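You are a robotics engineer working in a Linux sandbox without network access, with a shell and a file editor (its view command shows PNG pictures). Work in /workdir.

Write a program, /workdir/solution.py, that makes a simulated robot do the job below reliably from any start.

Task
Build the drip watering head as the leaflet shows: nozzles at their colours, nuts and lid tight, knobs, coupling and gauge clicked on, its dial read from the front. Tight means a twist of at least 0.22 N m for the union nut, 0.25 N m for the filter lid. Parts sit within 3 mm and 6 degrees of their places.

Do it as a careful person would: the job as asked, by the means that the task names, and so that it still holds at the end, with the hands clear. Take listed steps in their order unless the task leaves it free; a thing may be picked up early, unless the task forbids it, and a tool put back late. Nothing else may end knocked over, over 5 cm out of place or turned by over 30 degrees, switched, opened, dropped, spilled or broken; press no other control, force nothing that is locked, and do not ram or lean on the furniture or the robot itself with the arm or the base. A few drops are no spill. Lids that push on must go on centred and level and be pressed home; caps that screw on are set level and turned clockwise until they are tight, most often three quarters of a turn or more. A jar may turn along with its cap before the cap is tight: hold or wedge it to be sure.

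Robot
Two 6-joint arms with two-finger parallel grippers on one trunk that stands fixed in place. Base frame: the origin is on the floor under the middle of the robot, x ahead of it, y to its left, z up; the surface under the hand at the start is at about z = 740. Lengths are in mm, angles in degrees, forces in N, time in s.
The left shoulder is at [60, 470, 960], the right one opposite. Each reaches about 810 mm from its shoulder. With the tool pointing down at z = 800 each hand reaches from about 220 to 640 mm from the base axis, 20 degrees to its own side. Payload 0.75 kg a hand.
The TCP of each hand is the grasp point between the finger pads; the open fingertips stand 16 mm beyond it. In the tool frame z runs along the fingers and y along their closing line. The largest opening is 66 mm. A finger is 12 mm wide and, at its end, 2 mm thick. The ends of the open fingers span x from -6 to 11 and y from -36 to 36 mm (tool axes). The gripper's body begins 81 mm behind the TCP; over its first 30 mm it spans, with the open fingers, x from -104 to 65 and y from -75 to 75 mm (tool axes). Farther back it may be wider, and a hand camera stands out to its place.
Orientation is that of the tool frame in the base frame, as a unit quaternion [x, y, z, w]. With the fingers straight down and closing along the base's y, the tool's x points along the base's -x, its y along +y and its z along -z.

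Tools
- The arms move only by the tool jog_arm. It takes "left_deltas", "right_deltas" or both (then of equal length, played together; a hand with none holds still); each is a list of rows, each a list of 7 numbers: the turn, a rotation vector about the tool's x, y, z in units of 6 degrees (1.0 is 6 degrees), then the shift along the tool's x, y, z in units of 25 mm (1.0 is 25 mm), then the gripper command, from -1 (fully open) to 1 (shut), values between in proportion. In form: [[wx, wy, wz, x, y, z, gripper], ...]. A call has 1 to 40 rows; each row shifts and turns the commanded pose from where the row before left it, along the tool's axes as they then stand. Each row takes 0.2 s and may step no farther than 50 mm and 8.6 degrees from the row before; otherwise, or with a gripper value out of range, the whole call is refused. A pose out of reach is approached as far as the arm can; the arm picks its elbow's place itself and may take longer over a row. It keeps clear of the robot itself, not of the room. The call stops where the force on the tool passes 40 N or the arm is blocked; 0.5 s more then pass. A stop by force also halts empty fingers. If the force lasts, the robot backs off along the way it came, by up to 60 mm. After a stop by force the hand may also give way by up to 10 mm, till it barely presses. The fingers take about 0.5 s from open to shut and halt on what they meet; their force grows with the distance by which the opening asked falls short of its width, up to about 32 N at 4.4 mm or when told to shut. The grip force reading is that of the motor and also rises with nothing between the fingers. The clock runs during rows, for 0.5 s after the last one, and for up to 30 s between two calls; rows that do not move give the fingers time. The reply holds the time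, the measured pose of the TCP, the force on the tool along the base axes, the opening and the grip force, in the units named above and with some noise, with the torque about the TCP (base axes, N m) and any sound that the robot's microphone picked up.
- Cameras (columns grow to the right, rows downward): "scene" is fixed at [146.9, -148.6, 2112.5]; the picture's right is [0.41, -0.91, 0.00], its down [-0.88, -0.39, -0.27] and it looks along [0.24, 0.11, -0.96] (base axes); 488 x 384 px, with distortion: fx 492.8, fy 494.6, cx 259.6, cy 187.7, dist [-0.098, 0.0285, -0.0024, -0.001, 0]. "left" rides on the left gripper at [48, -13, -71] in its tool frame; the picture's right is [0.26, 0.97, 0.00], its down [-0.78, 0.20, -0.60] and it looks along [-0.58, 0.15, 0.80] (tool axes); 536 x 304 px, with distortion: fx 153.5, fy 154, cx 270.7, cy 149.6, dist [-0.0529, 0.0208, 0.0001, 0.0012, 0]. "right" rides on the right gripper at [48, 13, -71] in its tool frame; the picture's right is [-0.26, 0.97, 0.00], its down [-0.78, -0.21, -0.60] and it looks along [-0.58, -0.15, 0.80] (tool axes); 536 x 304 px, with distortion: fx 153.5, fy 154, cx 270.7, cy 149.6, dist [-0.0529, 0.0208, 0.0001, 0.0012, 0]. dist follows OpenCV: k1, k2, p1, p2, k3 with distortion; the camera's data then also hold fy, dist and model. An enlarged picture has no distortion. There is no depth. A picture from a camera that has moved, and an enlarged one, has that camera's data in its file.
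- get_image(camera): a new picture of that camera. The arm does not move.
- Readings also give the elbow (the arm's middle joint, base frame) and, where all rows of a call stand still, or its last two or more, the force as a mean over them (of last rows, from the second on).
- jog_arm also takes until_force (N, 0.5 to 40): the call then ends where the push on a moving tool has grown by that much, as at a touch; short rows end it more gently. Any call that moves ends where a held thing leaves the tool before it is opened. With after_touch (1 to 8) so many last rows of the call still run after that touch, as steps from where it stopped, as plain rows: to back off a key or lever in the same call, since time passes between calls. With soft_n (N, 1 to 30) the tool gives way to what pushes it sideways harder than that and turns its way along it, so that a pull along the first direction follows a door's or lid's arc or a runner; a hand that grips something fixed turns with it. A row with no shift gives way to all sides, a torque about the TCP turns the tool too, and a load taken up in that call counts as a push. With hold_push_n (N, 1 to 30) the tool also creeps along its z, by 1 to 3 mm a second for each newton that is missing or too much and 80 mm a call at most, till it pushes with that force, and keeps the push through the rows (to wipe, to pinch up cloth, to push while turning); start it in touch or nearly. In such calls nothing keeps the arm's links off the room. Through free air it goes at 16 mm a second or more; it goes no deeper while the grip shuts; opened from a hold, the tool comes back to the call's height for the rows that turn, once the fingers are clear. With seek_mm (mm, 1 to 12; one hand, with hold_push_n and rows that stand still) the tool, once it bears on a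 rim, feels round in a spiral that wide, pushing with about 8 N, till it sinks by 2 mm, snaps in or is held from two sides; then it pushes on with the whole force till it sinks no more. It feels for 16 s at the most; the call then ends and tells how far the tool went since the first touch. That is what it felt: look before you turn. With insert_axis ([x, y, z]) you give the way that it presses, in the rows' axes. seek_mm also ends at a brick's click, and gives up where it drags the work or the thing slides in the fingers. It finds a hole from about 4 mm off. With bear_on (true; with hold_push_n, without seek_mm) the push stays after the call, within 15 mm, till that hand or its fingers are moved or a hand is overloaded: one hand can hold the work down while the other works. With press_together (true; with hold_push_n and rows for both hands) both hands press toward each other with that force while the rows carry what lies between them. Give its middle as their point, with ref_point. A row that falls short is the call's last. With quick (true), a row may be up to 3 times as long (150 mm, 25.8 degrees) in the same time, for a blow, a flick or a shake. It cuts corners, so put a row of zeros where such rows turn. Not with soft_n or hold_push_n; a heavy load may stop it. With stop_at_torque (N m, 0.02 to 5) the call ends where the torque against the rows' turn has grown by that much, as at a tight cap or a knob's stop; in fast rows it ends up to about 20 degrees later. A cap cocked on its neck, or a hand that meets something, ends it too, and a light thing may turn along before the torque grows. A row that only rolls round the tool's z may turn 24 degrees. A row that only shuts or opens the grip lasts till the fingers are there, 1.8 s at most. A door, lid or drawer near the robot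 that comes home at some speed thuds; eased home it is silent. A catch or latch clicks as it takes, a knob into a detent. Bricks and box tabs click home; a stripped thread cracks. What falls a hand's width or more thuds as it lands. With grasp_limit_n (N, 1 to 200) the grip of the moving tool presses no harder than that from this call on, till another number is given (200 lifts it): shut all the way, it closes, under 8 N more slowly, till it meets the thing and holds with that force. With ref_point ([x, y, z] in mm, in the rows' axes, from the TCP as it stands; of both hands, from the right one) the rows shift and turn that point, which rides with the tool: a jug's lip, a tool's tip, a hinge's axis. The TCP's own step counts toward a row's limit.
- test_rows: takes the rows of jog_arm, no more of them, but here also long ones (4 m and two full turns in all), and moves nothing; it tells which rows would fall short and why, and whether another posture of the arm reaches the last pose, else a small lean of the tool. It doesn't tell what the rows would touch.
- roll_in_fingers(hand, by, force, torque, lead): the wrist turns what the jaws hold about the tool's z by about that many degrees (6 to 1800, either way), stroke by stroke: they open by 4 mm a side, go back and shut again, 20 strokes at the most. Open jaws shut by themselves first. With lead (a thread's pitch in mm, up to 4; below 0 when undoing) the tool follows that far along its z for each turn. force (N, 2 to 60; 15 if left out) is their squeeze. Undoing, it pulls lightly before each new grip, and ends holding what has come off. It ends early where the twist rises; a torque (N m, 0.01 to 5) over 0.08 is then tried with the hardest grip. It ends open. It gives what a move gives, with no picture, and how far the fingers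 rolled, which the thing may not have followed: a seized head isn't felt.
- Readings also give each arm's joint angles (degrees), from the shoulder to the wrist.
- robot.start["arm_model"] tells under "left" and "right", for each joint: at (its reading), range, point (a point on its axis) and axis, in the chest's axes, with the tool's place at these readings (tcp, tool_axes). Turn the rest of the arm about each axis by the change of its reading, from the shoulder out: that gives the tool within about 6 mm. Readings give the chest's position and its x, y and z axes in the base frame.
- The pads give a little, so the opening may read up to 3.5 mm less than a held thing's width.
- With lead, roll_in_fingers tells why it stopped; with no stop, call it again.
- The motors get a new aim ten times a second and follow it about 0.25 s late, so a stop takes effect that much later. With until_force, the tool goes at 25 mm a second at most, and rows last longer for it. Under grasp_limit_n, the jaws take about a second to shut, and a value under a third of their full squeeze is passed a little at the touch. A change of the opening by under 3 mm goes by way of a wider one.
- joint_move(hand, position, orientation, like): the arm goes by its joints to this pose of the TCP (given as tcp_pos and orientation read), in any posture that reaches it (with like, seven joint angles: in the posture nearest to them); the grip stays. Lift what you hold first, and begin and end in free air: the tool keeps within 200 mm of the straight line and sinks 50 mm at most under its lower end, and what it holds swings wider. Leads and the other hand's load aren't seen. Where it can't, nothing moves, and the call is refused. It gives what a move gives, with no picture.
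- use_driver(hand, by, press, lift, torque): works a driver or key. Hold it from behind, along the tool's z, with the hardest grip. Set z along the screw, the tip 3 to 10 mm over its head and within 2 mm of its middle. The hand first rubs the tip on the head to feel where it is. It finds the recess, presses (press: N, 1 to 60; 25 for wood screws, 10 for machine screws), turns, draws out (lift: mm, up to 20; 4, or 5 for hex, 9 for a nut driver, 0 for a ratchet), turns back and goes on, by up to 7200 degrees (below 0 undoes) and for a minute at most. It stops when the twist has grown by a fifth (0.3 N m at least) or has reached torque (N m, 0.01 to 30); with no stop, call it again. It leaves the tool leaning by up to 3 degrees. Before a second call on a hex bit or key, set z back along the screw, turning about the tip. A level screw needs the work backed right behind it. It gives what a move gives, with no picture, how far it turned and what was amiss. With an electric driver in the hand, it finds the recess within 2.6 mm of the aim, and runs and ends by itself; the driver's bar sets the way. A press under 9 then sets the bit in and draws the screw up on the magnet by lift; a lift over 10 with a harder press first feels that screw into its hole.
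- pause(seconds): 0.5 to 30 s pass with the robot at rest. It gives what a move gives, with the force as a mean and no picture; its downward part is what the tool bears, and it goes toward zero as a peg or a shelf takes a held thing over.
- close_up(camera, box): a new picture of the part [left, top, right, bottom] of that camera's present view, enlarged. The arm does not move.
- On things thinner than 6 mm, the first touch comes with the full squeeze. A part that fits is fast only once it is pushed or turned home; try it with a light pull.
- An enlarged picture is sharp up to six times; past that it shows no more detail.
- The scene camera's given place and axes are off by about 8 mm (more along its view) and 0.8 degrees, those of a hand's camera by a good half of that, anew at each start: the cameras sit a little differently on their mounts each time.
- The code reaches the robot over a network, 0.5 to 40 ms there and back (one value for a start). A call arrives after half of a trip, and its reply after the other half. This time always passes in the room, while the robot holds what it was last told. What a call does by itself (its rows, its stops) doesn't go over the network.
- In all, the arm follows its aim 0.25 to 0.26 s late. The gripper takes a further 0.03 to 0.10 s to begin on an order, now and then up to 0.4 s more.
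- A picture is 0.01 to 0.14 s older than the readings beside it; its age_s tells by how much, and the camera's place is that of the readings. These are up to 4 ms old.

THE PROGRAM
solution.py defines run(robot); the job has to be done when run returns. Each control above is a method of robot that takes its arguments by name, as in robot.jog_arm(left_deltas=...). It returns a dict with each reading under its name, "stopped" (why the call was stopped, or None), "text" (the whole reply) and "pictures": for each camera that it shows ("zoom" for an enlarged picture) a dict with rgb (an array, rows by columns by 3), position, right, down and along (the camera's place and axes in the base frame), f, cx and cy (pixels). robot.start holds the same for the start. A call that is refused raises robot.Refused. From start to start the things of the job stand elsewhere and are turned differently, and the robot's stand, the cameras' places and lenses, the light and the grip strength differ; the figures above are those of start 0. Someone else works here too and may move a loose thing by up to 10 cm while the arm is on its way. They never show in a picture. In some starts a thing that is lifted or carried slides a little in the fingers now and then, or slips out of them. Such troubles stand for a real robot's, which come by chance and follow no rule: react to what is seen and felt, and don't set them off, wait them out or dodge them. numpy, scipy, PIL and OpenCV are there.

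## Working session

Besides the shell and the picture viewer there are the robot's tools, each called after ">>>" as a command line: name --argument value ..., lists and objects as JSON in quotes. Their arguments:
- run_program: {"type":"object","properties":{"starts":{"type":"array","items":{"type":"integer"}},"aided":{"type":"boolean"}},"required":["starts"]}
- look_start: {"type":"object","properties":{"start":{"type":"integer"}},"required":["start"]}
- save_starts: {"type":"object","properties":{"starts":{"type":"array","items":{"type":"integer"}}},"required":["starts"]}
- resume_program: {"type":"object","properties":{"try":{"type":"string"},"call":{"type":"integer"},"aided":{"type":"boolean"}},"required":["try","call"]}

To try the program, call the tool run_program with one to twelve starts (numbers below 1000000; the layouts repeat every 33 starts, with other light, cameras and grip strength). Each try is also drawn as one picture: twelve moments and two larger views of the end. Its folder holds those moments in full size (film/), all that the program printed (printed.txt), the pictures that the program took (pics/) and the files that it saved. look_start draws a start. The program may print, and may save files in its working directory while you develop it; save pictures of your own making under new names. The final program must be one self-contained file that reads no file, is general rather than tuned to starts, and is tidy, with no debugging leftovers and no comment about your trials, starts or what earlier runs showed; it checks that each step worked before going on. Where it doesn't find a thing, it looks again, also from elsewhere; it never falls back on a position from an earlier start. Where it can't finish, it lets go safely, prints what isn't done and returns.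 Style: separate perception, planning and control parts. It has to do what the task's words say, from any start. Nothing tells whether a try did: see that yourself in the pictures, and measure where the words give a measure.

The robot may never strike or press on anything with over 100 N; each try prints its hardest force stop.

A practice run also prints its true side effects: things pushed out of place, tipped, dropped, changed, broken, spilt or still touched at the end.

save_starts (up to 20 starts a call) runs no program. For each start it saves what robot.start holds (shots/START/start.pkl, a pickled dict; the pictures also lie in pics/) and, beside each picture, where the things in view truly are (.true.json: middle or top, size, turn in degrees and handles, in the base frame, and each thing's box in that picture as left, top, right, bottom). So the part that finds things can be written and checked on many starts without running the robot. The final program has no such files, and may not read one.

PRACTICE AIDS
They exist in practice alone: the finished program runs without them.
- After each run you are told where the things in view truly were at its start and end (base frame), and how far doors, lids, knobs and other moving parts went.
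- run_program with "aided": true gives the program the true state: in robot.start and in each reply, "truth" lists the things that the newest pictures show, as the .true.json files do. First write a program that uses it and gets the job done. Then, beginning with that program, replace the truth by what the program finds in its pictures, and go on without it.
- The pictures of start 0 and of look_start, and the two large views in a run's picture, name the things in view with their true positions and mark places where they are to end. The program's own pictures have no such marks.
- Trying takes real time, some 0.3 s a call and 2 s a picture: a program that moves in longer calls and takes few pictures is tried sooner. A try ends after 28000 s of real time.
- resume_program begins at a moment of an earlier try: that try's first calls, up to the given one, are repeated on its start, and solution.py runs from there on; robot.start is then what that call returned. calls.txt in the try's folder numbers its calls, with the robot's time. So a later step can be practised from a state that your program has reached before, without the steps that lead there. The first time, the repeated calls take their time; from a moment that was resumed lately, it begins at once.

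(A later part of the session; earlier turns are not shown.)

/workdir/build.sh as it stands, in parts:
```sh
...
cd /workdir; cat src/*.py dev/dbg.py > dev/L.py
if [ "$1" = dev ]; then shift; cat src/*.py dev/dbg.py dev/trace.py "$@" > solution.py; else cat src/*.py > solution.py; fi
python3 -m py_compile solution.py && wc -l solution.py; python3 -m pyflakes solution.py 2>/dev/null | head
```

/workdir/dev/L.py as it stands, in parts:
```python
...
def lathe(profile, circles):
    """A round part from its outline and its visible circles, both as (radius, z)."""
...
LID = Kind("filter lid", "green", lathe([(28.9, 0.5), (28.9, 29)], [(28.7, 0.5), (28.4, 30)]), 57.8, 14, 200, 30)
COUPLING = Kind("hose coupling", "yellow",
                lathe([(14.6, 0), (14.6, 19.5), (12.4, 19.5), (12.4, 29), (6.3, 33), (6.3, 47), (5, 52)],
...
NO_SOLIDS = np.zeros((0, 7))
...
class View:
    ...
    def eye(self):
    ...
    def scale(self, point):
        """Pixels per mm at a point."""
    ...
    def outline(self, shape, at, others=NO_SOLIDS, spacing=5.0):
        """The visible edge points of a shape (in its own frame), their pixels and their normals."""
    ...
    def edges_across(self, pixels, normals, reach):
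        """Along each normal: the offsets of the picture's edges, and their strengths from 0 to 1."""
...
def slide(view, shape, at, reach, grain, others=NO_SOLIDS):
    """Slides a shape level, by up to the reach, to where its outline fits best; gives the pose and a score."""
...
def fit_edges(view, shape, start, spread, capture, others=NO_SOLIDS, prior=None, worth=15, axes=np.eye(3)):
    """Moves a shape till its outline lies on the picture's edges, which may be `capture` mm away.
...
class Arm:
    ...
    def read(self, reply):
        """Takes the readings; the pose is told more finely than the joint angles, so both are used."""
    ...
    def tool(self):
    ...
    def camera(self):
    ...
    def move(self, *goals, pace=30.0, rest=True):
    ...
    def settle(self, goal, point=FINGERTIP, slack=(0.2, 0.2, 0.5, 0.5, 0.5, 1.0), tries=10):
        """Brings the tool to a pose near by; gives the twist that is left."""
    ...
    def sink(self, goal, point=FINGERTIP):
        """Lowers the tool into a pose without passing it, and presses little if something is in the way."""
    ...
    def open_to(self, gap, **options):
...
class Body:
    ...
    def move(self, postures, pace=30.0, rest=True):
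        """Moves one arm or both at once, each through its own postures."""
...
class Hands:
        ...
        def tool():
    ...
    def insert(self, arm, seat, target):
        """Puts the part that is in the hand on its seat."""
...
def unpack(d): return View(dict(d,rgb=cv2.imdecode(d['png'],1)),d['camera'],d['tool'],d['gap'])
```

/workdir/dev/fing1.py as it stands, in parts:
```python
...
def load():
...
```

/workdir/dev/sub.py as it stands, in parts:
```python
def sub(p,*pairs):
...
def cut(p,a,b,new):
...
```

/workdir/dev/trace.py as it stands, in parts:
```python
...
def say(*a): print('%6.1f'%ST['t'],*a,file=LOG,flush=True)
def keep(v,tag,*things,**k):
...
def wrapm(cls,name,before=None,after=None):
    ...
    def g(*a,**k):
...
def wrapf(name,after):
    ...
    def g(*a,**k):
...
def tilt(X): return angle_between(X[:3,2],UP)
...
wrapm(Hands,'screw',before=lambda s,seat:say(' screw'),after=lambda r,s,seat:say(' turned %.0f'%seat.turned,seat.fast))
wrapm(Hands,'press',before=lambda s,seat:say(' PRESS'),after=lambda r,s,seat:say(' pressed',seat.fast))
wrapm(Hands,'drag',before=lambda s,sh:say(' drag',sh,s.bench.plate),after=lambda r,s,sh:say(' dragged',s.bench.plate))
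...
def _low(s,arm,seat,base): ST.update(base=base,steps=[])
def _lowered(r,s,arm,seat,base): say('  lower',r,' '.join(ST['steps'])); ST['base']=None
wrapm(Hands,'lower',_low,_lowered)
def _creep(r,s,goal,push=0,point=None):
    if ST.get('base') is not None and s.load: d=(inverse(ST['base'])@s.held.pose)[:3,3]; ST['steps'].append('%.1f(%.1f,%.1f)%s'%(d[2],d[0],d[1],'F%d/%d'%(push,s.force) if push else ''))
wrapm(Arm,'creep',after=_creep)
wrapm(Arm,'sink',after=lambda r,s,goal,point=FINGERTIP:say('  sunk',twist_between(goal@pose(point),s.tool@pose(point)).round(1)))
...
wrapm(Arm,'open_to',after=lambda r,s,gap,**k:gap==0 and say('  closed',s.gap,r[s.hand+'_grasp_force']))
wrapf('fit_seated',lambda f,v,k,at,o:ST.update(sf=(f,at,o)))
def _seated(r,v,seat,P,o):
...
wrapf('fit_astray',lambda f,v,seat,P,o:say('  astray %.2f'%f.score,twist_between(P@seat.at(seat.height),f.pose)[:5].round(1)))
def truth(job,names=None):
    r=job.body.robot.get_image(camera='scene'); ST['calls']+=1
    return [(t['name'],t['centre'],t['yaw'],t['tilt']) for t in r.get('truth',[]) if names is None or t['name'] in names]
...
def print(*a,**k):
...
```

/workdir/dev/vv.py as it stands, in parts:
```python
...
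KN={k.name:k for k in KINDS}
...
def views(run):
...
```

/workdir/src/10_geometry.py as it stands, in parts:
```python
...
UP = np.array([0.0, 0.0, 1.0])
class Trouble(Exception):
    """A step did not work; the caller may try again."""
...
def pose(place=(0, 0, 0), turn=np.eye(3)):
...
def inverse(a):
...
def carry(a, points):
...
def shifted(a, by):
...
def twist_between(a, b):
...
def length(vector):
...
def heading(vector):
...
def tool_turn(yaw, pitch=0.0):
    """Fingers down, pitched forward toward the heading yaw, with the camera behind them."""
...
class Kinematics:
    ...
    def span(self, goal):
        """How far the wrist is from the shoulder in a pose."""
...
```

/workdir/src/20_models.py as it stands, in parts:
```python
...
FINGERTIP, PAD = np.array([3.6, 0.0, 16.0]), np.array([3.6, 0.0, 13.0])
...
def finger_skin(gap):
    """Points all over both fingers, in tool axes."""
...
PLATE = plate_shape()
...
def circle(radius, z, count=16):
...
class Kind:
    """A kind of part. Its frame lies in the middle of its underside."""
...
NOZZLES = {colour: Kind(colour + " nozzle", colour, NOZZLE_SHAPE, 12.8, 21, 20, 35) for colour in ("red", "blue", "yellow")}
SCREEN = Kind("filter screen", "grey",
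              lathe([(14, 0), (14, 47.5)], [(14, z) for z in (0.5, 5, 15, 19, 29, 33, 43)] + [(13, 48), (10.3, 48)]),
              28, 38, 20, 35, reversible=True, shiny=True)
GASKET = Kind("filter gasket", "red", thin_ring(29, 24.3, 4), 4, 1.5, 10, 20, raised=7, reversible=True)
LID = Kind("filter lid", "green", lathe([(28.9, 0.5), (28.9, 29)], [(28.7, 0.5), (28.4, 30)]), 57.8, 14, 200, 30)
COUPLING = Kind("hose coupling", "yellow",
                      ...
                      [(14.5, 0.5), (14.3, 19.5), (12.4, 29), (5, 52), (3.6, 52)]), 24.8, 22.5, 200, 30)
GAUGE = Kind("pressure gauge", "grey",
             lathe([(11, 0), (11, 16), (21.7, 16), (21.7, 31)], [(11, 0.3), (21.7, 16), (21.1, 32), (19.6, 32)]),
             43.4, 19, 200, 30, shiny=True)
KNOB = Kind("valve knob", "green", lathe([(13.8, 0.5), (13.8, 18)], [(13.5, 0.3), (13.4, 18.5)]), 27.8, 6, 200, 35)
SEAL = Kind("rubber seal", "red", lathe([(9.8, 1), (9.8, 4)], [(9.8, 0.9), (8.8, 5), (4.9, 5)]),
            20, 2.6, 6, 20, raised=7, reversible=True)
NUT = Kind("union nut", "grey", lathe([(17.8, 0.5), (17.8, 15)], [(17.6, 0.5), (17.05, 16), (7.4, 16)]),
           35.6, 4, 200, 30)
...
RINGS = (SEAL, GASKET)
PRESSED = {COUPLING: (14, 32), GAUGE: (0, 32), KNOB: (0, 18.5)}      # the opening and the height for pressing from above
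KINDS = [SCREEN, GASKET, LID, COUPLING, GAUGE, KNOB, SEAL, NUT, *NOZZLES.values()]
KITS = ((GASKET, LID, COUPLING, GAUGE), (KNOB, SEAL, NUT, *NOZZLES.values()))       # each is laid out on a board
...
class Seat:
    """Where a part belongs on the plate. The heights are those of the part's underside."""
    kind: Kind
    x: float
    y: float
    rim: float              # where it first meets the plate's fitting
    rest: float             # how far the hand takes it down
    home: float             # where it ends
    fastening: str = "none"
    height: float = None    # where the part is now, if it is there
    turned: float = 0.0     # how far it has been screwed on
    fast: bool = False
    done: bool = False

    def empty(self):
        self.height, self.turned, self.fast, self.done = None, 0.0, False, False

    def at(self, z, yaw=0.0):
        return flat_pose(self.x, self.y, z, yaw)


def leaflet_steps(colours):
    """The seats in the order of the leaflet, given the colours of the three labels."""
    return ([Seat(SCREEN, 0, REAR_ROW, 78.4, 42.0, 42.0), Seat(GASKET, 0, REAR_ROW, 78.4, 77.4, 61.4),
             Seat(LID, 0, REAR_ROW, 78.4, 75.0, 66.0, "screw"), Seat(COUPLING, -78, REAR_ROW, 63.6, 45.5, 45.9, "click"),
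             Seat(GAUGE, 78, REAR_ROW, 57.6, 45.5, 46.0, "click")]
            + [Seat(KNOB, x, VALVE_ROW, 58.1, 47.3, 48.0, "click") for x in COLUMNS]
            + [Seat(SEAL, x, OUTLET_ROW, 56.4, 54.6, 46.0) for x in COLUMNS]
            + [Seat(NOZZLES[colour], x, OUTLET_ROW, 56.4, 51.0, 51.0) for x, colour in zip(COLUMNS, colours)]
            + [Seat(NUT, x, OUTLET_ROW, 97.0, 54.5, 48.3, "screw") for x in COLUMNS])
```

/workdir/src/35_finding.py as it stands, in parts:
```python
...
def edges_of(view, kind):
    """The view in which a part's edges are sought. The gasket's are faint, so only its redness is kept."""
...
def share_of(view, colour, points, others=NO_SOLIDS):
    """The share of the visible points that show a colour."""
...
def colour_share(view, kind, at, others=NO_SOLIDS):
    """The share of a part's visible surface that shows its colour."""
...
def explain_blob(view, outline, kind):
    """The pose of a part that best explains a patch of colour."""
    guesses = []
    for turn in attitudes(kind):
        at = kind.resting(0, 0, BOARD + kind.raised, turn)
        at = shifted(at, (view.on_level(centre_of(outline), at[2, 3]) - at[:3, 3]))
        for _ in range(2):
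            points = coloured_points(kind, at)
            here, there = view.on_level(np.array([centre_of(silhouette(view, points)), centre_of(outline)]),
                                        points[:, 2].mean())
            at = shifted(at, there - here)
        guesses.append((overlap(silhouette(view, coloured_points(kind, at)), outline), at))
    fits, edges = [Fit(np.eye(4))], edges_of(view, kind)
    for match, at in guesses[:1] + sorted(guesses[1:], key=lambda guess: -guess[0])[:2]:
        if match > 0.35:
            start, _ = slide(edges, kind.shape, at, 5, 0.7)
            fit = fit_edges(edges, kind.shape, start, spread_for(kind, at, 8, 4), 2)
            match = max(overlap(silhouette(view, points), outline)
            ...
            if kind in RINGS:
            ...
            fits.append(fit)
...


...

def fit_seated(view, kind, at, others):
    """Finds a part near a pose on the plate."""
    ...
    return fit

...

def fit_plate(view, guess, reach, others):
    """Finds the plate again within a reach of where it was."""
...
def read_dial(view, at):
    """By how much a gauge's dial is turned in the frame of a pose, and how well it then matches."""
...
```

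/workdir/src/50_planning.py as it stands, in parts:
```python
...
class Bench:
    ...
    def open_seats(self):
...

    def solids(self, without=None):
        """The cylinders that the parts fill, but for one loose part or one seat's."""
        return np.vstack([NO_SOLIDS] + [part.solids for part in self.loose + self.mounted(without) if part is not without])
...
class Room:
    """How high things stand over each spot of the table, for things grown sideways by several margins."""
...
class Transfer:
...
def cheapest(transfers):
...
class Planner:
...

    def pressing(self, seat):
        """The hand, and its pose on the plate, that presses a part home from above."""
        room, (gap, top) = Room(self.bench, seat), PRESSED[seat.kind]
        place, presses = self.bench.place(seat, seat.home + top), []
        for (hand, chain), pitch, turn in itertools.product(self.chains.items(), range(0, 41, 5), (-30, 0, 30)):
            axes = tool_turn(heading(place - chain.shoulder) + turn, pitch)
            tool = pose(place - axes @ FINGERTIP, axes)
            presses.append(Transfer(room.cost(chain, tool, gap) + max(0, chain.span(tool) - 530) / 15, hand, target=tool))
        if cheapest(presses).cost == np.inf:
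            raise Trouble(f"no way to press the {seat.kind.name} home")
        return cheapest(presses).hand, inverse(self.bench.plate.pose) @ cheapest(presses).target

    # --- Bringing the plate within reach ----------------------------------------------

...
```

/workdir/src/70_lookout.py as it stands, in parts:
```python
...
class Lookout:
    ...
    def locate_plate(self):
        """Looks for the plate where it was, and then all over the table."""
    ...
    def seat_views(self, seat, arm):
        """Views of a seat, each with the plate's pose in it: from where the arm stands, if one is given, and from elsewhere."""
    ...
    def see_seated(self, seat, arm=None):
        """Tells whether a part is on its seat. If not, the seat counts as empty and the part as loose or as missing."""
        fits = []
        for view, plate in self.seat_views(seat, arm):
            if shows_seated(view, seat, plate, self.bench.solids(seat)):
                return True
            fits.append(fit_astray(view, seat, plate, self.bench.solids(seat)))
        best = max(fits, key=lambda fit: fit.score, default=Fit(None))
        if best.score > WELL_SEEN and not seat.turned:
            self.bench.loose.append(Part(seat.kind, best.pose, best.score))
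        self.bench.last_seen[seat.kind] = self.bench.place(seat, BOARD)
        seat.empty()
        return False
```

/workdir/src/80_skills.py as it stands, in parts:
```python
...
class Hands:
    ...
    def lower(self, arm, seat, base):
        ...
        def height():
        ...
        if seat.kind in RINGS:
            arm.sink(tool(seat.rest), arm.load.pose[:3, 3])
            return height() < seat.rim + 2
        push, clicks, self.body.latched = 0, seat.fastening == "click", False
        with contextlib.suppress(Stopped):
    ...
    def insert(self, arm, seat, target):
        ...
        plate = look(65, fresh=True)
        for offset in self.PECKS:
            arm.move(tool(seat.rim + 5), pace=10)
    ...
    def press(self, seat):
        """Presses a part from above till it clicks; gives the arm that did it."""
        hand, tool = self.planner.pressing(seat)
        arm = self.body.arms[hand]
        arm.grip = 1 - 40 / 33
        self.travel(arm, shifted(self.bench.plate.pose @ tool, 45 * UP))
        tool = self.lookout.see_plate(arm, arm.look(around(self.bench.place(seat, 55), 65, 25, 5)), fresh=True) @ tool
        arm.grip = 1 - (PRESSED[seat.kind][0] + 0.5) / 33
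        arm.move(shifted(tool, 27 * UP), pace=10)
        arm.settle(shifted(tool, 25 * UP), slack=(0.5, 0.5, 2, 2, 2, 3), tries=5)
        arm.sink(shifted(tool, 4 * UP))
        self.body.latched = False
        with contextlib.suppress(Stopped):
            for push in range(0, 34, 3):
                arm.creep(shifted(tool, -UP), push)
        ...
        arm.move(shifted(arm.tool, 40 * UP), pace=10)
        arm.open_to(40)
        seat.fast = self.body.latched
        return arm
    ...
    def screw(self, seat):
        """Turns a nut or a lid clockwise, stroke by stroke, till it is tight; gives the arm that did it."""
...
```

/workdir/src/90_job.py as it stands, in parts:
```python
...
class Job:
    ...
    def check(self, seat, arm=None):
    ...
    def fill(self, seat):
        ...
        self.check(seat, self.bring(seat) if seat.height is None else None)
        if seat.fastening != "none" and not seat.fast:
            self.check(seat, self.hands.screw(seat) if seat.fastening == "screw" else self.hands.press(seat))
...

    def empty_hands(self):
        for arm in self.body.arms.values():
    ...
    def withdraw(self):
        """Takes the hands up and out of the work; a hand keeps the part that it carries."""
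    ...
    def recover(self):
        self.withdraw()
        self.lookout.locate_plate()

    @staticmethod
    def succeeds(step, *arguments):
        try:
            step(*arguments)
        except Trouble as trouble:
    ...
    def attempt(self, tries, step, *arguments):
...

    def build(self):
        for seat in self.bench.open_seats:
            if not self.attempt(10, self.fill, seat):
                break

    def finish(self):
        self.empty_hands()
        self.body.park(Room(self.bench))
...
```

View /workdir/dev/t.png

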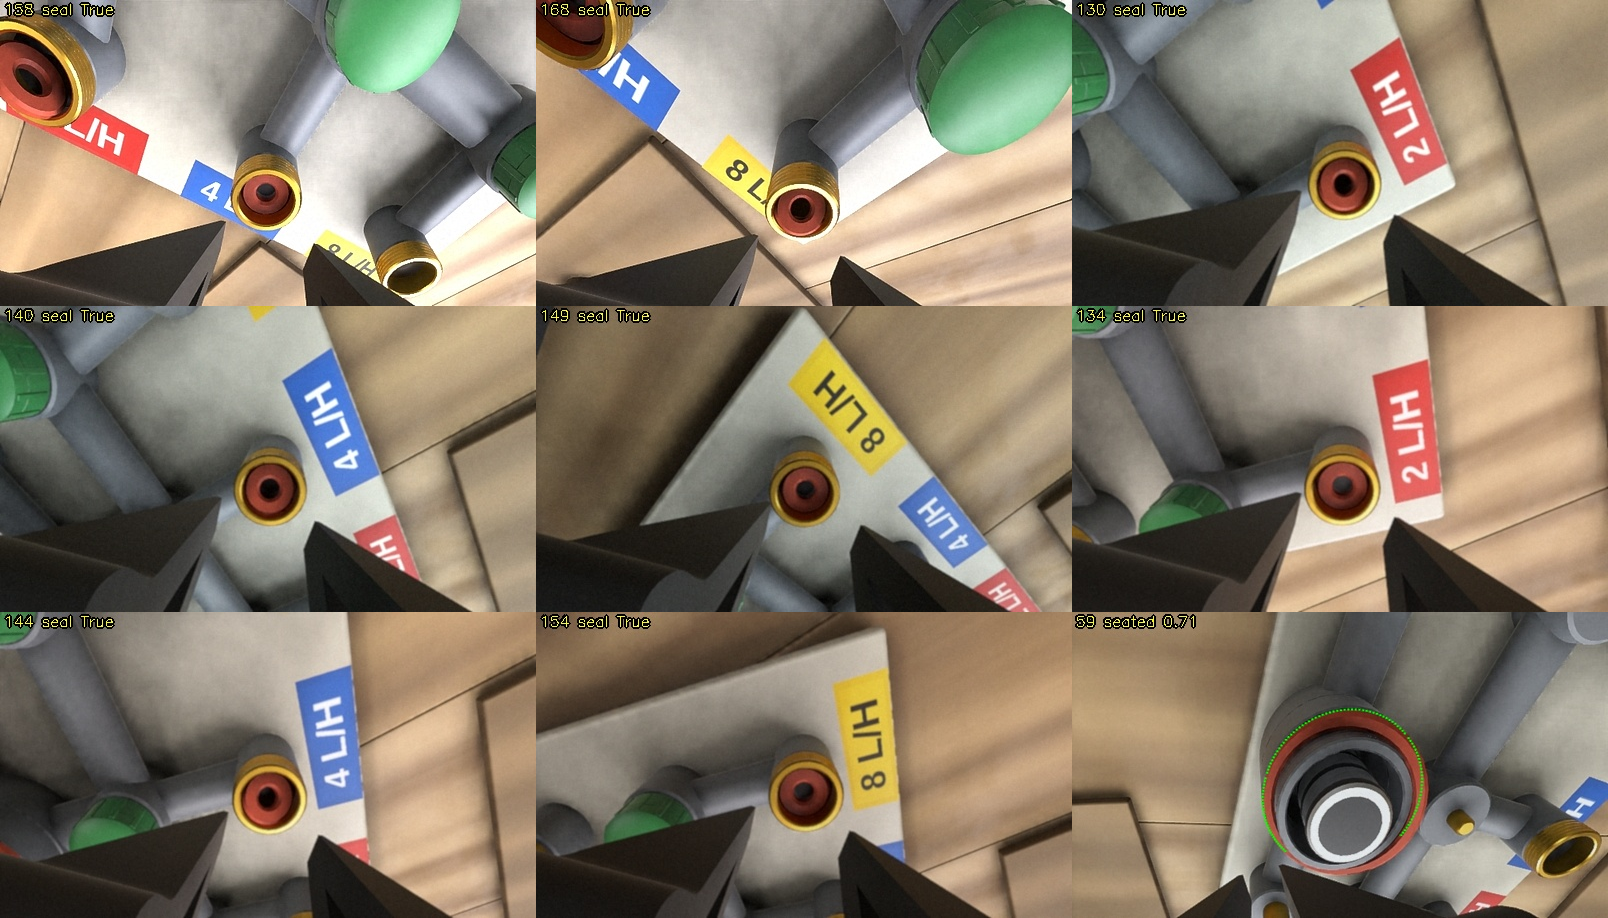

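```bash
cd /workdir && cat dev/vv.py dev/m1.py && python3 dev/vv.py 3 031_start111:95,96,102 031_start115:99,100,106 031_start133:109,110,116
```

```text
import sys; sys.path.insert(0,'dev')
from L import *
KN={k.name:k for k in KINDS}
_c={}
def views(run):
    if run not in _c: _c[run]=pickle.load(open('runs/%s/views.pkl'%run,'rb'))
    return _c[run]
def getv(run,n):
    d=views(run)[n-1]; return unpack(d),d
def crop(v,pts,size=520,shape=None,at=None,others=NO_SOLIDS):
    p=v.pixels(pts); c=(p.min(0)+p.max(0))/2; h=(p.max(0)-p.min(0)).max()/2*1.15; s=size/2/h
    M=np.array([[s,0,size/2-s*c[0]],[0,s,size/2-s*c[1]]]); im=cv2.warpAffine(np.ascontiguousarray(v.rgb[:,:,::-1]),M,(size,size),flags=cv2.INTER_CUBIC)
    im=(255*(im/255.)**0.7).astype(np.uint8)
    if shape:
        for q in v.outline(shape,at,others,7)[1]: cv2.circle(im,tuple(np.round((M@[*q,1])*16).astype(int)),14,(255,0,255),-1,cv2.LINE_AA,4)
    return im
if __name__=='__main__':
    ims=[]
    for a in sys.argv[2:]:
        run,ns=a.split(':')
        for n in ns.split(','):
            v,d=getv(run,int(n)); k=KN[d['kind']]; at=d['things'][0][0]
            ims.append(label(crop(v,carry(at,k.hull),520,k.shape,at),n+' '+d['tag']))
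    sheet(ims,int(sys.argv[1]),'dev/t.png')
import sys; sys.path.insert(0,'dev')
from vv import *
from scipy.optimize import minimize
runs=sys.argv[1:]
HOME={s.kind.name:s.home for s in leaflet_steps(list(NOZZLES))}
data={}
for run in runs:
    for n,d in enumerate(views(run),1):
        if d['tag'].startswith('seated'):
            k=KN[d['kind']]; at=d['plate']@flat_pose(*d['seat'],HOME[k.name])
            data.setdefault(k.name.split()[-1],[]).append((unpack(d),at,k,d['things'][0][1]))
for name,items in data.items():
    if name in('seal','gasket','screen'): continue
    k=items[0][2]; print(name,len(items))
    for (_,_,z,r) in k.shape.circles:
        # linear least squares on nearest edges, iterated
        p=np.array([r,z]); vis=[]
        for v,at,k,o in items:
            a=np.linspace(0,2*np.pi,90,endpoint=False); P=np.c_[r*np.cos(a),r*np.sin(a),z+0*a]
            vis.append(a[v.shows(carry(at,P),k.shape.solids(at),o)])
        def score(p,s):
            t=0;n=0
            for (v,at,k,o),a in zip(items,vis):
                if len(a)<3: continue
                P=np.c_[p[0]*np.cos(a),p[0]*np.sin(a),p[1]+0*a]; px=v.pixels(carry(at,P)); al=unit(v.pixels(carry(at,P+.1*np.c_[-np.sin(a),np.cos(a),0*a]))-px)
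                w,st=v.edges_across(px,al[:,::-1]*(1,-1),5); t+=((st>0)*np.exp(-.5*(w/v.scale(at[:3,3])/s)**2)).max(1).sum(); n+=len(a)
            return t/max(n,1)
        grid=[(score(p+(dr,dz),.4),dr,dz) for dr in np.arange(-1,1.1,.25) for dz in np.arange(-4,3,.5)]
        _,dr,dz=max(grid); q=minimize(lambda x:-score(x,.3),p+(dr,dz),method='Nelder-Mead',options=dict(initial_simplex=p+(dr,dz)+np.array([[0,0],[.2,0],[0,.3]]),xatol=.02,fatol=1e-3)).x
        print('   ',(r,z),'%.2f'%score(p,.3),'->',q.round(2),'%.2f'%score(q,.3))
```

View /workdir/dev/t.png

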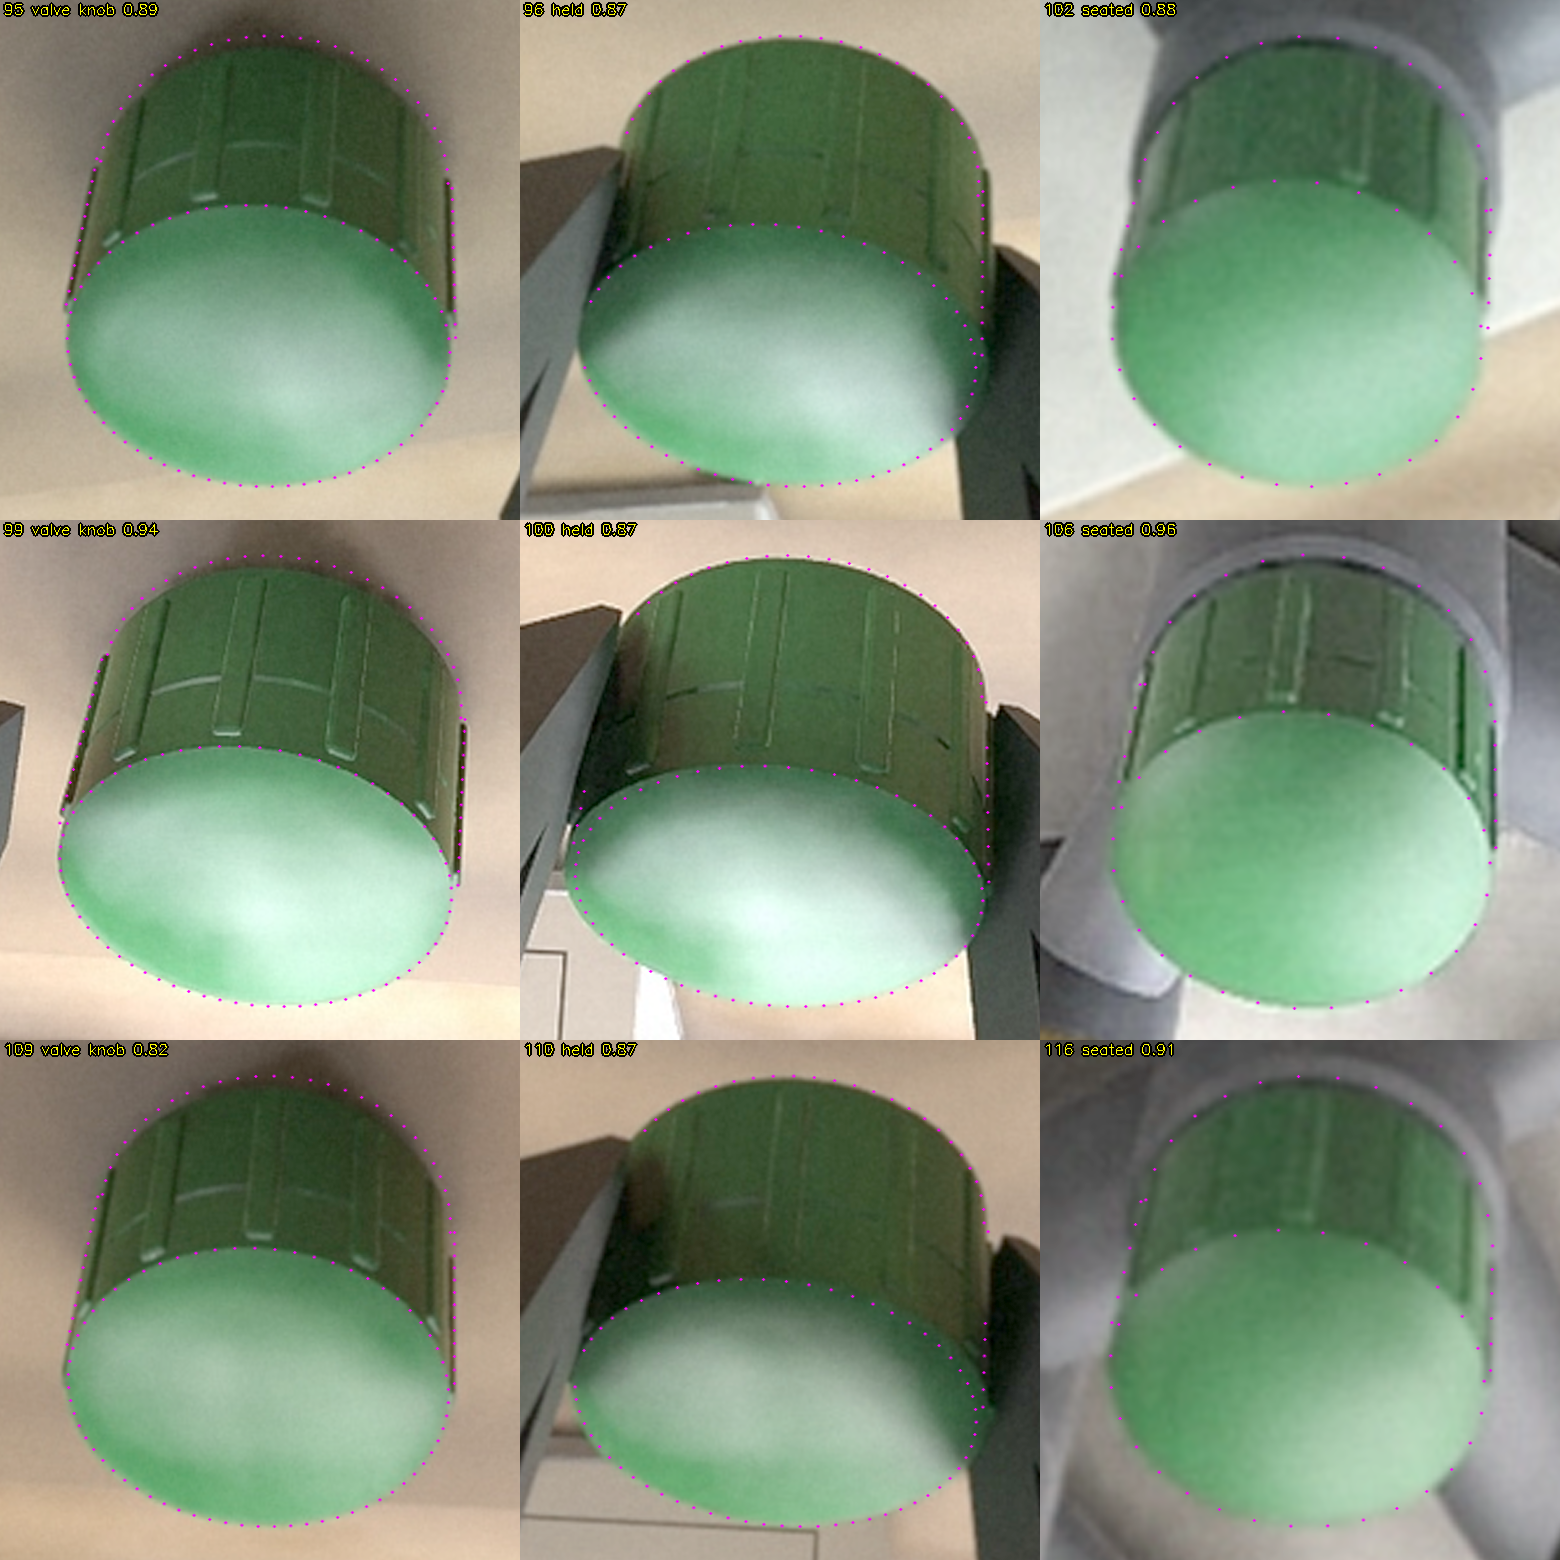

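```bash
cd /workdir && export OMP_NUM_THREADS=1 OPENBLAS_NUM_THREADS=1 && cat > dev/m2.py <<'EOF'
"""calibrate part models on stored views: edge residuals + seated offsets + held changes"""
import sys; sys.path.insert(0,'dev')
from vv import *
from scipy.optimize import minimize
name=sys.argv[1]; runs=sys.argv[2:]
MODELS={
 'knob':(lambda p:lathe([(p[0],2),(p[0],p[4]-1.5)],[(p[1],p[2]),(p[3],p[4])]),[14.1,13.8,0.3,13.75,18]),
 'nut':(lambda p:lathe([(p[0],0.5),(p[0],15)],[(p[1],p[2]),(p[3],p[4]),(p[5],p[4])]),[17.8,17.6,0.5,17.05,16,7.4]),
 'lid':(lambda p:lathe([(p[0],0.5),(p[0],29)],[(p[1],p[2]),(p[3],p[4])]),[28.9,28.7,0.5,28.4,30]),
 'coupling':(lambda p:lathe([(p[0],0),(p[0],p[1]),(p[2],p[1]),(p[2],p[3]),(6.3,33),(6.3,47),(5,p[4])],[(p[0]-.1,p[5]),(p[0]-.3,p[1]),(p[2],p[3]),(p[6],p[4]),(3.6,p[4])]),[14.6,19.5,12.4,29,52,.5,5]),
}
make,p0=MODELS[name]; p0=np.array(p0,float)
rest,held,seat=[],[],[]
for run in runs:
    V=views(run)
    for n,d in enumerate(V):
        if not d.get('kind','').endswith(name): continue
        k=KN[d['kind']]
        if d['tag'].startswith('seated') and float(d['tag'].split()[1])>.75 and (name not in('nut','lid') or d['start'][2,3]<740+(50 if name=='nut' else 67)): seat.append((unpack(d),d))
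        if d['tag'].startswith('held') and V[n-1]['tag'].startswith(d['kind']) and len(held)<9: held.append((unpack(V[n-1]),V[n-1],unpack(d),d))
print(len(seat),len(held))
def resid(v,shape,at,o):
    _,px,nr=v.outline(shape,at,o); w,st=v.edges_across(px,nr,5); sc=v.scale(at[:3,3])
    return 1-((st>0)*np.exp(-.5*(w/sc/.25)**2)).max(1).mean()
def ev(p,show=False):
    sh=make(p); e=[]; so=[]; hc=[]
    for v,d in seat:
        at,o=d['things'][0]; f=fit_edges(v,sh,d['start'],[2,2,4,.3,.3,.01],1.5,o,worth=30); e.append(resid(v,sh,f.pose,o)); so.append(twist_between(d['start'],f.pose)[:3]@v.camera[:3,:3])
    for v,d,w,h in held:
        at,o=d['things'][0]; f=fit_edges(v,sh,at,[8,8,6,.3,.3,.01],1,o,worth=25); e.append(resid(v,sh,f.pose,o))
        start=shifted(w.tool@h['start'],(f.pose-at)[:3,3]); g=fit_edges(w,sh,start,[2,2,2,1.5,1.5,.01],1.5,worth=30); e.append(resid(w,sh,g.pose,NO_SOLIDS))
        hc.append(twist_between(inverse(w.tool)@start,inverse(w.tool)@g.pose)[:5])
    so,hc=np.array(so),np.array(hc)
    if show: print(p.round(2),'edge %.3f'%np.mean(e),'seated(cam)',so.mean(0),so.std(0),'held',hc.mean(0),hc.std(0))
    return np.mean(e)+0.01*so.mean(0)[2]**2+0.01*(hc.mean(0)[[0,2,4]]**2).sum()+0.002*((p-p0)**2).sum()
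ev(p0,True)
r=minimize(ev,p0,method='Nelder-Mead',options=dict(initial_simplex=np.vstack([p0,p0+.3*np.eye(len(p0))]),maxfev=130,xatol=.02,fatol=1e-3)); ev(r.x,True)
EOF
R="031_start111 031_start115 031_start133"; (timeout 280 python3 dev/m2.py knob $R > /tmp/a.txt 2>&1 & timeout 280 python3 dev/m2.py nut $R > /tmp/b.txt 2>&1; wait; timeout 250 python3 dev/m2.py lid $R >> /tmp/a.txt 2>&1 & timeout 250 python3 dev/m2.py coupling $R >> /tmp/b.txt 2>&1; wait); cat /tmp/a.txt /tmp/b.txt
```

```text
9 9
[14.1  13.8   0.3  13.75 18.  ] edge 0.186 seated(cam) [ 0.04 -0.12 -1.96] [0.29 0.21 0.53] held [-0.58 -0.27  0.48 -0.18 -0.54] [0.52 0.11 0.32 0.33 0.39]
[14.49 13.92  0.16 14.01 18.01] edge 0.132 seated(cam) [ 0.09 -0.73  0.72] [0.27 0.22 0.57] held [-0.19 -0.32 -0.37 -0.1  -0.07] [0.42 0.13 0.32 0.32 0.39]
3 3
[28.9 28.7  0.5 28.4 30. ] edge 0.349 seated(cam) [-0.37 -0.87 -0.23] [0.1  0.39 0.92] held [-0.9  -0.23  1.08  0.2  -0.92] [1.12 0.21 0.88 0.38 0.84]
[28.91 28.43  0.91 28.47 30.04] edge 0.189 seated(cam) [-0.33 -0.95 -0.02] [0.18 0.37 0.78] held [ 0.08  0.13  0.1  -0.12  0.28] [0.54 0.13 0.29 0.19 0.83]
9 9
[17.8  17.6   0.5  17.05 16.    7.4 ] edge 0.196 seated(cam) [ 0.1   0.28 -2.57] [0.21 0.22 0.62] held [ 0.03 -0.17  0.45  0.02 -0.25] [0.2  0.11 0.44 0.21 0.18]
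[18.27 17.27  0.68 17.37 16.12  7.53] edge 0.170 seated(cam) [ 0.09 -0.34 -0.09] [0.21 0.24 0.62] held [ 0.18 -0.23 -0.07  0.26  0.06] [0.33 0.16 0.17 0.26 0.21]
4 3
[14.6 19.5 12.4 29.  52.   0.5  5. ] edge 0.400 seated(cam) [ 0.5   0.49 -1.82] [0.59 1.45 0.83] held [ 0.24  0.12  1.27 -0.61  1.62] [0.27 0.35 0.38 0.69 0.61]
[14.72 19.49 12.65 29.72 51.93 -0.91  5.11] edge 0.302 seated(cam) [ 0.51  0.04 -0.64] [0.4  1.5  0.74] held [-0.07  0.12 -0.18 -0.32  0.19] [0.2  0.31 0.5  0.73 0.18]
```

```bash
cd /workdir && cat > /tmp/e3.py <<'EOF'
exec(open('dev/sub.py').read())
M='src/20_models.py'
cut(M,'LID = Kind(','GAUGE = Kind(','''LID = Kind("filter lid", "green", lathe([(28.9, 0.5), (28.9, 29)], [(28.45, 0.9), (28.45, 30)]), 57.8, 14, 200, 30)
COUPLING = Kind("hose coupling", "yellow",
                lathe([(14.7, 0), (14.7, 20.3), (12.6, 20.3), (12.6, 30.5), (6.3, 34), (6.3, 48), (5, 52.8)],
                      [(14.6, 0), (14.4, 20.3), (12.6, 30.5), (5.1, 52.8), (3.6, 52.8)]), 25, 24, 200, 30)
''')
sub(M,'lathe([(13.8, 0.5), (13.8, 18)], [(13.5, 0.3), (13.4, 18.5)])','lathe([(14.4, 2), (14.4, 16.5)], [(13.95, 0.1), (14, 18)])',
'20, 2.6, 6, 20, raised=7','20, 3.4, 6, 20, raised=7',
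'lathe([(17.8, 0.5), (17.8, 15)], [(17.6, 0.5), (17.05, 16), (7.4, 16)])','lathe([(18.2, 0.5), (18.2, 15)], [(17.3, 0.7), (17.35, 16.1), (7.5, 16.1)])',
'''PRESSED = {COUPLING: (14, 32), GAUGE: (0, 32), KNOB: (0, 18.5)}      # the opening and the height for pressing from above
''','''# How a part is pressed from above: the opening of the fingers, and the height of their tips on it.
PRESSED = {COUPLING: (14.5, 33), GAUGE: (0.5, 32), KNOB: (0.5, 18), GASKET: (50.5, 4), SEAL: (5, 5)}
''','63.6, 45.5, 45.9, "click")','63.6, 45.3, 45.7, "click")',
'''    fast: bool = False
''','''    high_side: float = None     # the heading in which a gasket hangs on the neck
    fast: bool = False      # clicked on, tight or lying flat
''',
'''        self.height, self.turned, self.fast, self.done = None, 0.0, False, False''','''        self.height, self.turned, self.high_side, self.fast, self.done = None, 0.0, None, False, False''')

F='src/35_finding.py'
cut(F,'def fit_seated(','def fit_plate(','''def fit_seated(view, seat, plate, others):
    """Finds a part on its fitting, also where it stands too high or aside."""
    kind, others, fits = seat.kind, np.vstack([others, PLATE.solids(plate)]), []
    edges = edges_of(view, kind)
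    for z, reach in ((seat.height, 0), (seat.height + 2, 8), (seat.rim, 8)):
        start = slide(edges, kind.shape, plate @ seat.at(z), reach, 0.7, others)[0] if reach else plate @ seat.at(z)
        fits.append(fit_edges(edges, kind.shape, start, [2, 2, 4, 4, 4, 0.01], 3, others, worth=30))
        fits[-1].score *= min(1, colour_share(view, kind, fits[-1].pose, others) / 0.5) * (0.9 if reach else 1)
        if fits[-1].score > 0.8:
            break
    return max(fits, key=lambda fit: fit.score)


def judge_seat(view, seat, plate, fit):
    """Whether a part is on its seat, and whether it lies flat. A seal shows as red in the outlet's mouth, not on its rim."""
    if seat.kind is SEAL:
        mouth, rim = (share_of(view, "red", carry(plate @ seat.at(seat.rim), circle(r, 0, 24))) for r in (6.5, 12.3))
        return mouth > 0.3 and rim < 0.2, mouth > 0.75
    off = twist_between(plate @ seat.at(seat.height), fit.pose)
    errors = np.array([length(off[:2]), abs(off[2]), length(off[3:5])])
    there = fit.score > 0.5 and (errors < {GASKET: (3, 14, 21), SCREEN: (3, 5, 5)}.get(seat.kind, (4, 8, 12))).all()
    if there and seat.kind is GAUGE:
        dial, match = read_dial(view, fit.pose)
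        there = match < 0.35 or abs(dial) < 5.5
    return there, seat.kind is not GASKET or errors[2] < 9


''')
K='src/70_lookout.py'
cut(K,'''        fits = []
        for view, plate in self.seat_views''','''        best = max(fits''','''        fits = []
        for view, plate in self.seat_views(seat, arm):
            fits.append(fit_seated(view, seat, plate, self.bench.solids(seat)))
            there, flat = judge_seat(view, seat, plate, fits[-1])
            if there:
                if seat.fastening == "none":
                    seat.fast, seat.done = flat, seat.done and flat
                if seat.kind is GASKET:
                    seat.high_side = heading((inverse(plate) @ fits[-1].pose)[2])
                return True
''')
P='src/50_planning.py'
cut(P,'''    def pressing(''','''        if cheapest(presses).cost == np.inf''','''    def pressing(self, seat):
        """The hand, and its pose on the plate, that presses a part home from above."""
        room, (gap, top) = Room(self.bench, seat), PRESSED[seat.kind]
        place, presses = self.bench.place(seat, seat.home + top), []
        clear, steepest = UP * max(0, seat.rim + 4 - seat.home - top), 20 if seat.kind in RINGS else 40
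        for (hand, chain), pitch, turn in itertools.product(self.chains.items(), range(0, steepest + 1, 5), range(-90, 91, 15)):
            yaw = heading(place - chain.shoulder) + turn
            tool = pose(place, tool_turn(yaw, pitch)) @ pose(-FINGERTIP)
            cost = room.cost(chain, shifted(tool, clear), gap) + max(0, chain.span(tool) - 530) / 15
            if seat.high_side is not None:
                cost += 20 * np.cos(np.radians(yaw - self.bench.plate.yaw - seat.high_side)) ** 2
            presses.append(Transfer(cost, hand, target=tool))
''')
sub(P,'''    def solids(self, without=None):
        """The cylinders that the parts''','''    def beneath(self, seat):
        """The parts that lie open to view on the same fitting, while this one is not there yet."""
        below = [other for other in self.seats if other.done and (other.x, other.y) == (seat.x, seat.y)]
        return [] if seat.height is not None else below[-1:] if seat.kind is NUT else below

    def solids(self, without=None):
        """The cylinders that the parts''')
S='src/80_skills.py'
sub(S,'''            arm.sink(tool(seat.rest), arm.load.pose[:3, 3])
            return height() < seat.rim + 2
''','''            tips = carry(inverse(arm.load.pose), finger_skin(arm.gap))[:, 2].min()
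            rest = max(seat.rest, seat.rim + 0.7 - tips)
            arm.sink(tool(rest + 0.7), arm.load.pose[:3, 3])
            arm.settle(tool(rest), arm.load.pose[:3, 3], slack=(0.25, 0.25, 1, 1.5, 1.5, 3), tries=6)
            return height() < rest + 3
''',
'''        for offset in self.PECKS:''','''        for offset in self.PECKS[:2 if seat.kind in RINGS else None]:''',
'''        """Presses a part from above till it clicks; gives the arm that did it."""''','''        """Presses a part from above till it clicks, or a ring gently till it lies flat; gives the arm that did it."""''',
'''        arm.grip = 1 - 40 / 33
''','''        arm.grip = 1 - 52 / 33
''','''1 - (PRESSED[seat.kind][0] + 0.5) / 33''','''1 - PRESSED[seat.kind][0] / 33''',
'''        arm.settle(shifted(tool, 25 * UP), slack=(0.5, 0.5, 2, 2, 2, 3), tries=5)
''','''        arm.settle(shifted(tool, 20 * UP), slack=(0.4, 0.4, 2, 2, 2, 3), tries=5)
''','''        arm.move(shifted(tool, 27 * UP), pace=10)''','''        arm.move(shifted(tool, 23 * UP), pace=10)''',
'''range(0, 34, 3):''','''range(0, 4 if seat.kind in RINGS else 34, 3):''',
'''        arm.open_to(40)
''','''        arm.open_to(52)
''')
J='src/90_job.py'
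cut(J,'''        if seat.fastening != "none" and not seat.fast:''','''    def empty_hands''','''        for _ in range(2):
            if not seat.fast:
                self.check(seat, self.hands.screw(seat) if seat.fastening == "screw" else self.hands.press(seat))
        if not seat.fast and seat.kind not in RINGS:        # a ring is also pressed flat by the part that follows it
            raise Trouble(f"the {seat.kind.name} is not fast")
        seat.done = True

''')
sub(J,'''        self.withdraw()
        self.lookout.locate_plate()
''','''        self.withdraw()
        self.lookout.locate_plate()
        self.empty_hands()
        for seat in self.bench.open_seats[:1]:
            for below in self.bench.beneath(seat):
                self.check(below)
''')
cut(J,'''    def build(''','''    def finish''','''    def build(self):
        failures = Counter()
        while self.bench.open_seats and failures[self.bench.open_seats[0]] < 10 and sum(failures.values()) < 40:
            seat = self.bench.open_seats[0]
            failures[seat] += not self.attempt(1, self.fill, seat)

''')
T='dev/trace.py'
cut(T,"wrapf('fit_seated'","def truth(",'''def _seated(r,v,seat,P,f):
    at=P@seat.at(seat.height); o=np.vstack([PLATE.solids(P)])
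    say('  SEATED',*map(bool,r),'%.2f'%f.score,f.points,twist_between(at,f.pose)[:5].round(1),np.round([share_of(v,'red',carry(P@seat.at(seat.rim),circle(q,0,24))) for q in (6.5,12.3)],2) if seat.kind is SEAL else '',keep(v,'seated %.2f'%f.score,(seat.kind.shape,f.pose,o),kind=seat.kind.name,plate=P,seat=(seat.x,seat.y),start=at))
wrapf('judge_seat',_seated)
''')
sub(T,"def _lowered(r,s,arm,seat,base): say('  lower',r,' '.join(ST['steps']));","def _lowered(r,s,arm,seat,base): say('  lower',r,' '.join(ST['steps']),*(['end',(inverse(base)@arm.held.pose)[:3,3].round(1),'tilt %.1f'%tilt(arm.held.pose)] if seat.kind in RINGS else []));",
"wrapm(Hands,'press',before=lambda s,seat:say(' PRESS'),after=lambda r,s,seat:say(' pressed',seat.fast))","wrapm(Hands,'press',before=lambda s,seat:(say(' PRESS',seat.high_side),ST.update(press=(s.bench,seat),steps=[])),after=lambda r,s,seat:(say(' pressed',seat.fast,' '.join(ST['steps'])),ST.update(press=None)))",
"def _creep(r,s,goal,push=0,point=None):\n","def _creep(r,s,goal,push=0,point=None):\n    if ST.get('press'): b,seat=ST['press']; d=carry(inverse(b.plate.pose)@s.tool,FINGERTIP)-(seat.x,seat.y,0); ST['steps'].append('%.1f(%.1f,%.1f)F%d/%d'%(d[2],d[0],d[1],push,s.force))\n",
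"ST['base']=None\n    for arm","ST['base']=ST['press']=None\n    for arm")
EOF
python3 /tmp/e3.py && ./build.sh dev && cat > /tmp/t1.py <<'EOF'
import sys; sys.path.insert(0,'dev')
from vv import *
seats={s.kind.name:s for s in leaflet_steps(list(NOZZLES))}
for s in (101,107,111,115,122,133):
    run='031_start%d'%s
    for n,d in enumerate(views(run),1):
        if d['tag'].startswith('seated') and ('gasket' in d['kind'] or 'screen' in d['kind']):
            v=unpack(d); seat=seats[d['kind']]; seat.height=seat.home; P=d['plate']
            o=SCREEN.shape.solids(P@seat.at(42)) if seat.kind is GASKET else NO_SOLIDS
            f=fit_seated(v,seat,P,o); print(s,n,d['kind'],judge_seat(v,seat,P,f),'%.2f'%f.score,f.points,twist_between(P@seat.at(seat.home),f.pose)[:5].round(1))
EOF
python3 /tmp/t1.py
```

```text
2421 solution.py
101 51 filter screen (np.True_, True) 0.87 91 [ 0.4 -0.4  0.6 -0.6 -0.3]
101 61 filter gasket (np.True_, np.True_) 0.87 96 [-0.9 -1.   0.8  0.7  1.1]
101 63 filter gasket (np.True_, np.True_) 0.88 86 [-0.7 -0.9 -0.2  1.2  2.1]
101 65 filter gasket (np.True_, np.True_) 0.90 89 [-0.9 -0.8  0.4  0.8 -0.5]
101 67 filter gasket (np.True_, np.True_) 0.85 89 [-1.  -1.2  1.4  0.9  1.3]
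107 52 filter screen (np.True_, True) 0.90 87 [ 0.6 -0.7  1.   0.3 -1.6]
107 62 filter gasket (np.True_, np.True_) 0.90 63 [ 0.1  0.1  0.7 -0.9  0.1]
107 64 filter gasket (np.True_, np.True_) 0.90 88 [ 0.3  0.1  1.2  0.5 -0.7]
107 66 filter gasket (np.True_, np.True_) 0.89 78 [ 0.2 -0.1  1.4 -0.2 -0.8]
107 68 filter gasket (np.True_, np.True_) 0.90 61 [ 0.   0.1  1.1 -0.9  1.9]
111 41 filter screen (np.True_, True) 0.92 84 [ 0.8  0.1  0.4 -0.5 -0.8]
111 56 filter gasket (np.True_, np.False_) 0.99 99 [-0.1 -0.1 10.5 15.4  2.3]
111 58 filter gasket (np.True_, np.False_) 0.90 94 [ -0.7   1.    9.8  -1.9 -12.2]
115 55 filter screen (np.True_, True) 0.84 88 [ 0.8  0.1 -0.2 -0.6 -0.6]
115 65 filter gasket (np.True_, np.True_) 0.90 68 [ 0.6 -0.5 -0.  -0.2  1. ]
122 53 filter screen (np.True_, True) 0.93 80 [ 0.5  0.4  1.2  0.7 -0.9]
122 63 filter gasket (np.True_, np.False_) 1.00 87 [-0.7 -0.2 10.6 -9.3 13.1]
122 65 filter gasket (np.True_, np.False_) 1.00 101 [-0.8 -0.5 11.4 -9.3 12.9]
122 67 filter gasket (np.True_, np.False_) 0.99 98 [-0.3  0.  10.7 -8.1 12.6]
122 69 filter gasket (np.True_, np.False_) 1.00 90 [-0.3 -0.  10.  -9.3 12.7]
122 81 filter gasket (np.False_, np.False_) 0.81 36 [ -3.7  -3.3   3.8  16.1 -14.6]
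122 83 filter gasket (np.False_, np.True_) 0.61 74 [-1.3 -3.4 -1.9 -0.8 -0. ]
133 49 filter screen (np.True_, True) 0.86 84 [-0.5  0.5  0.6  0.5 -0.6]
133 59 filter gasket (np.True_, np.False_) 0.89 113 [-0.6  0.3  9.1 16.6  0.3]
```

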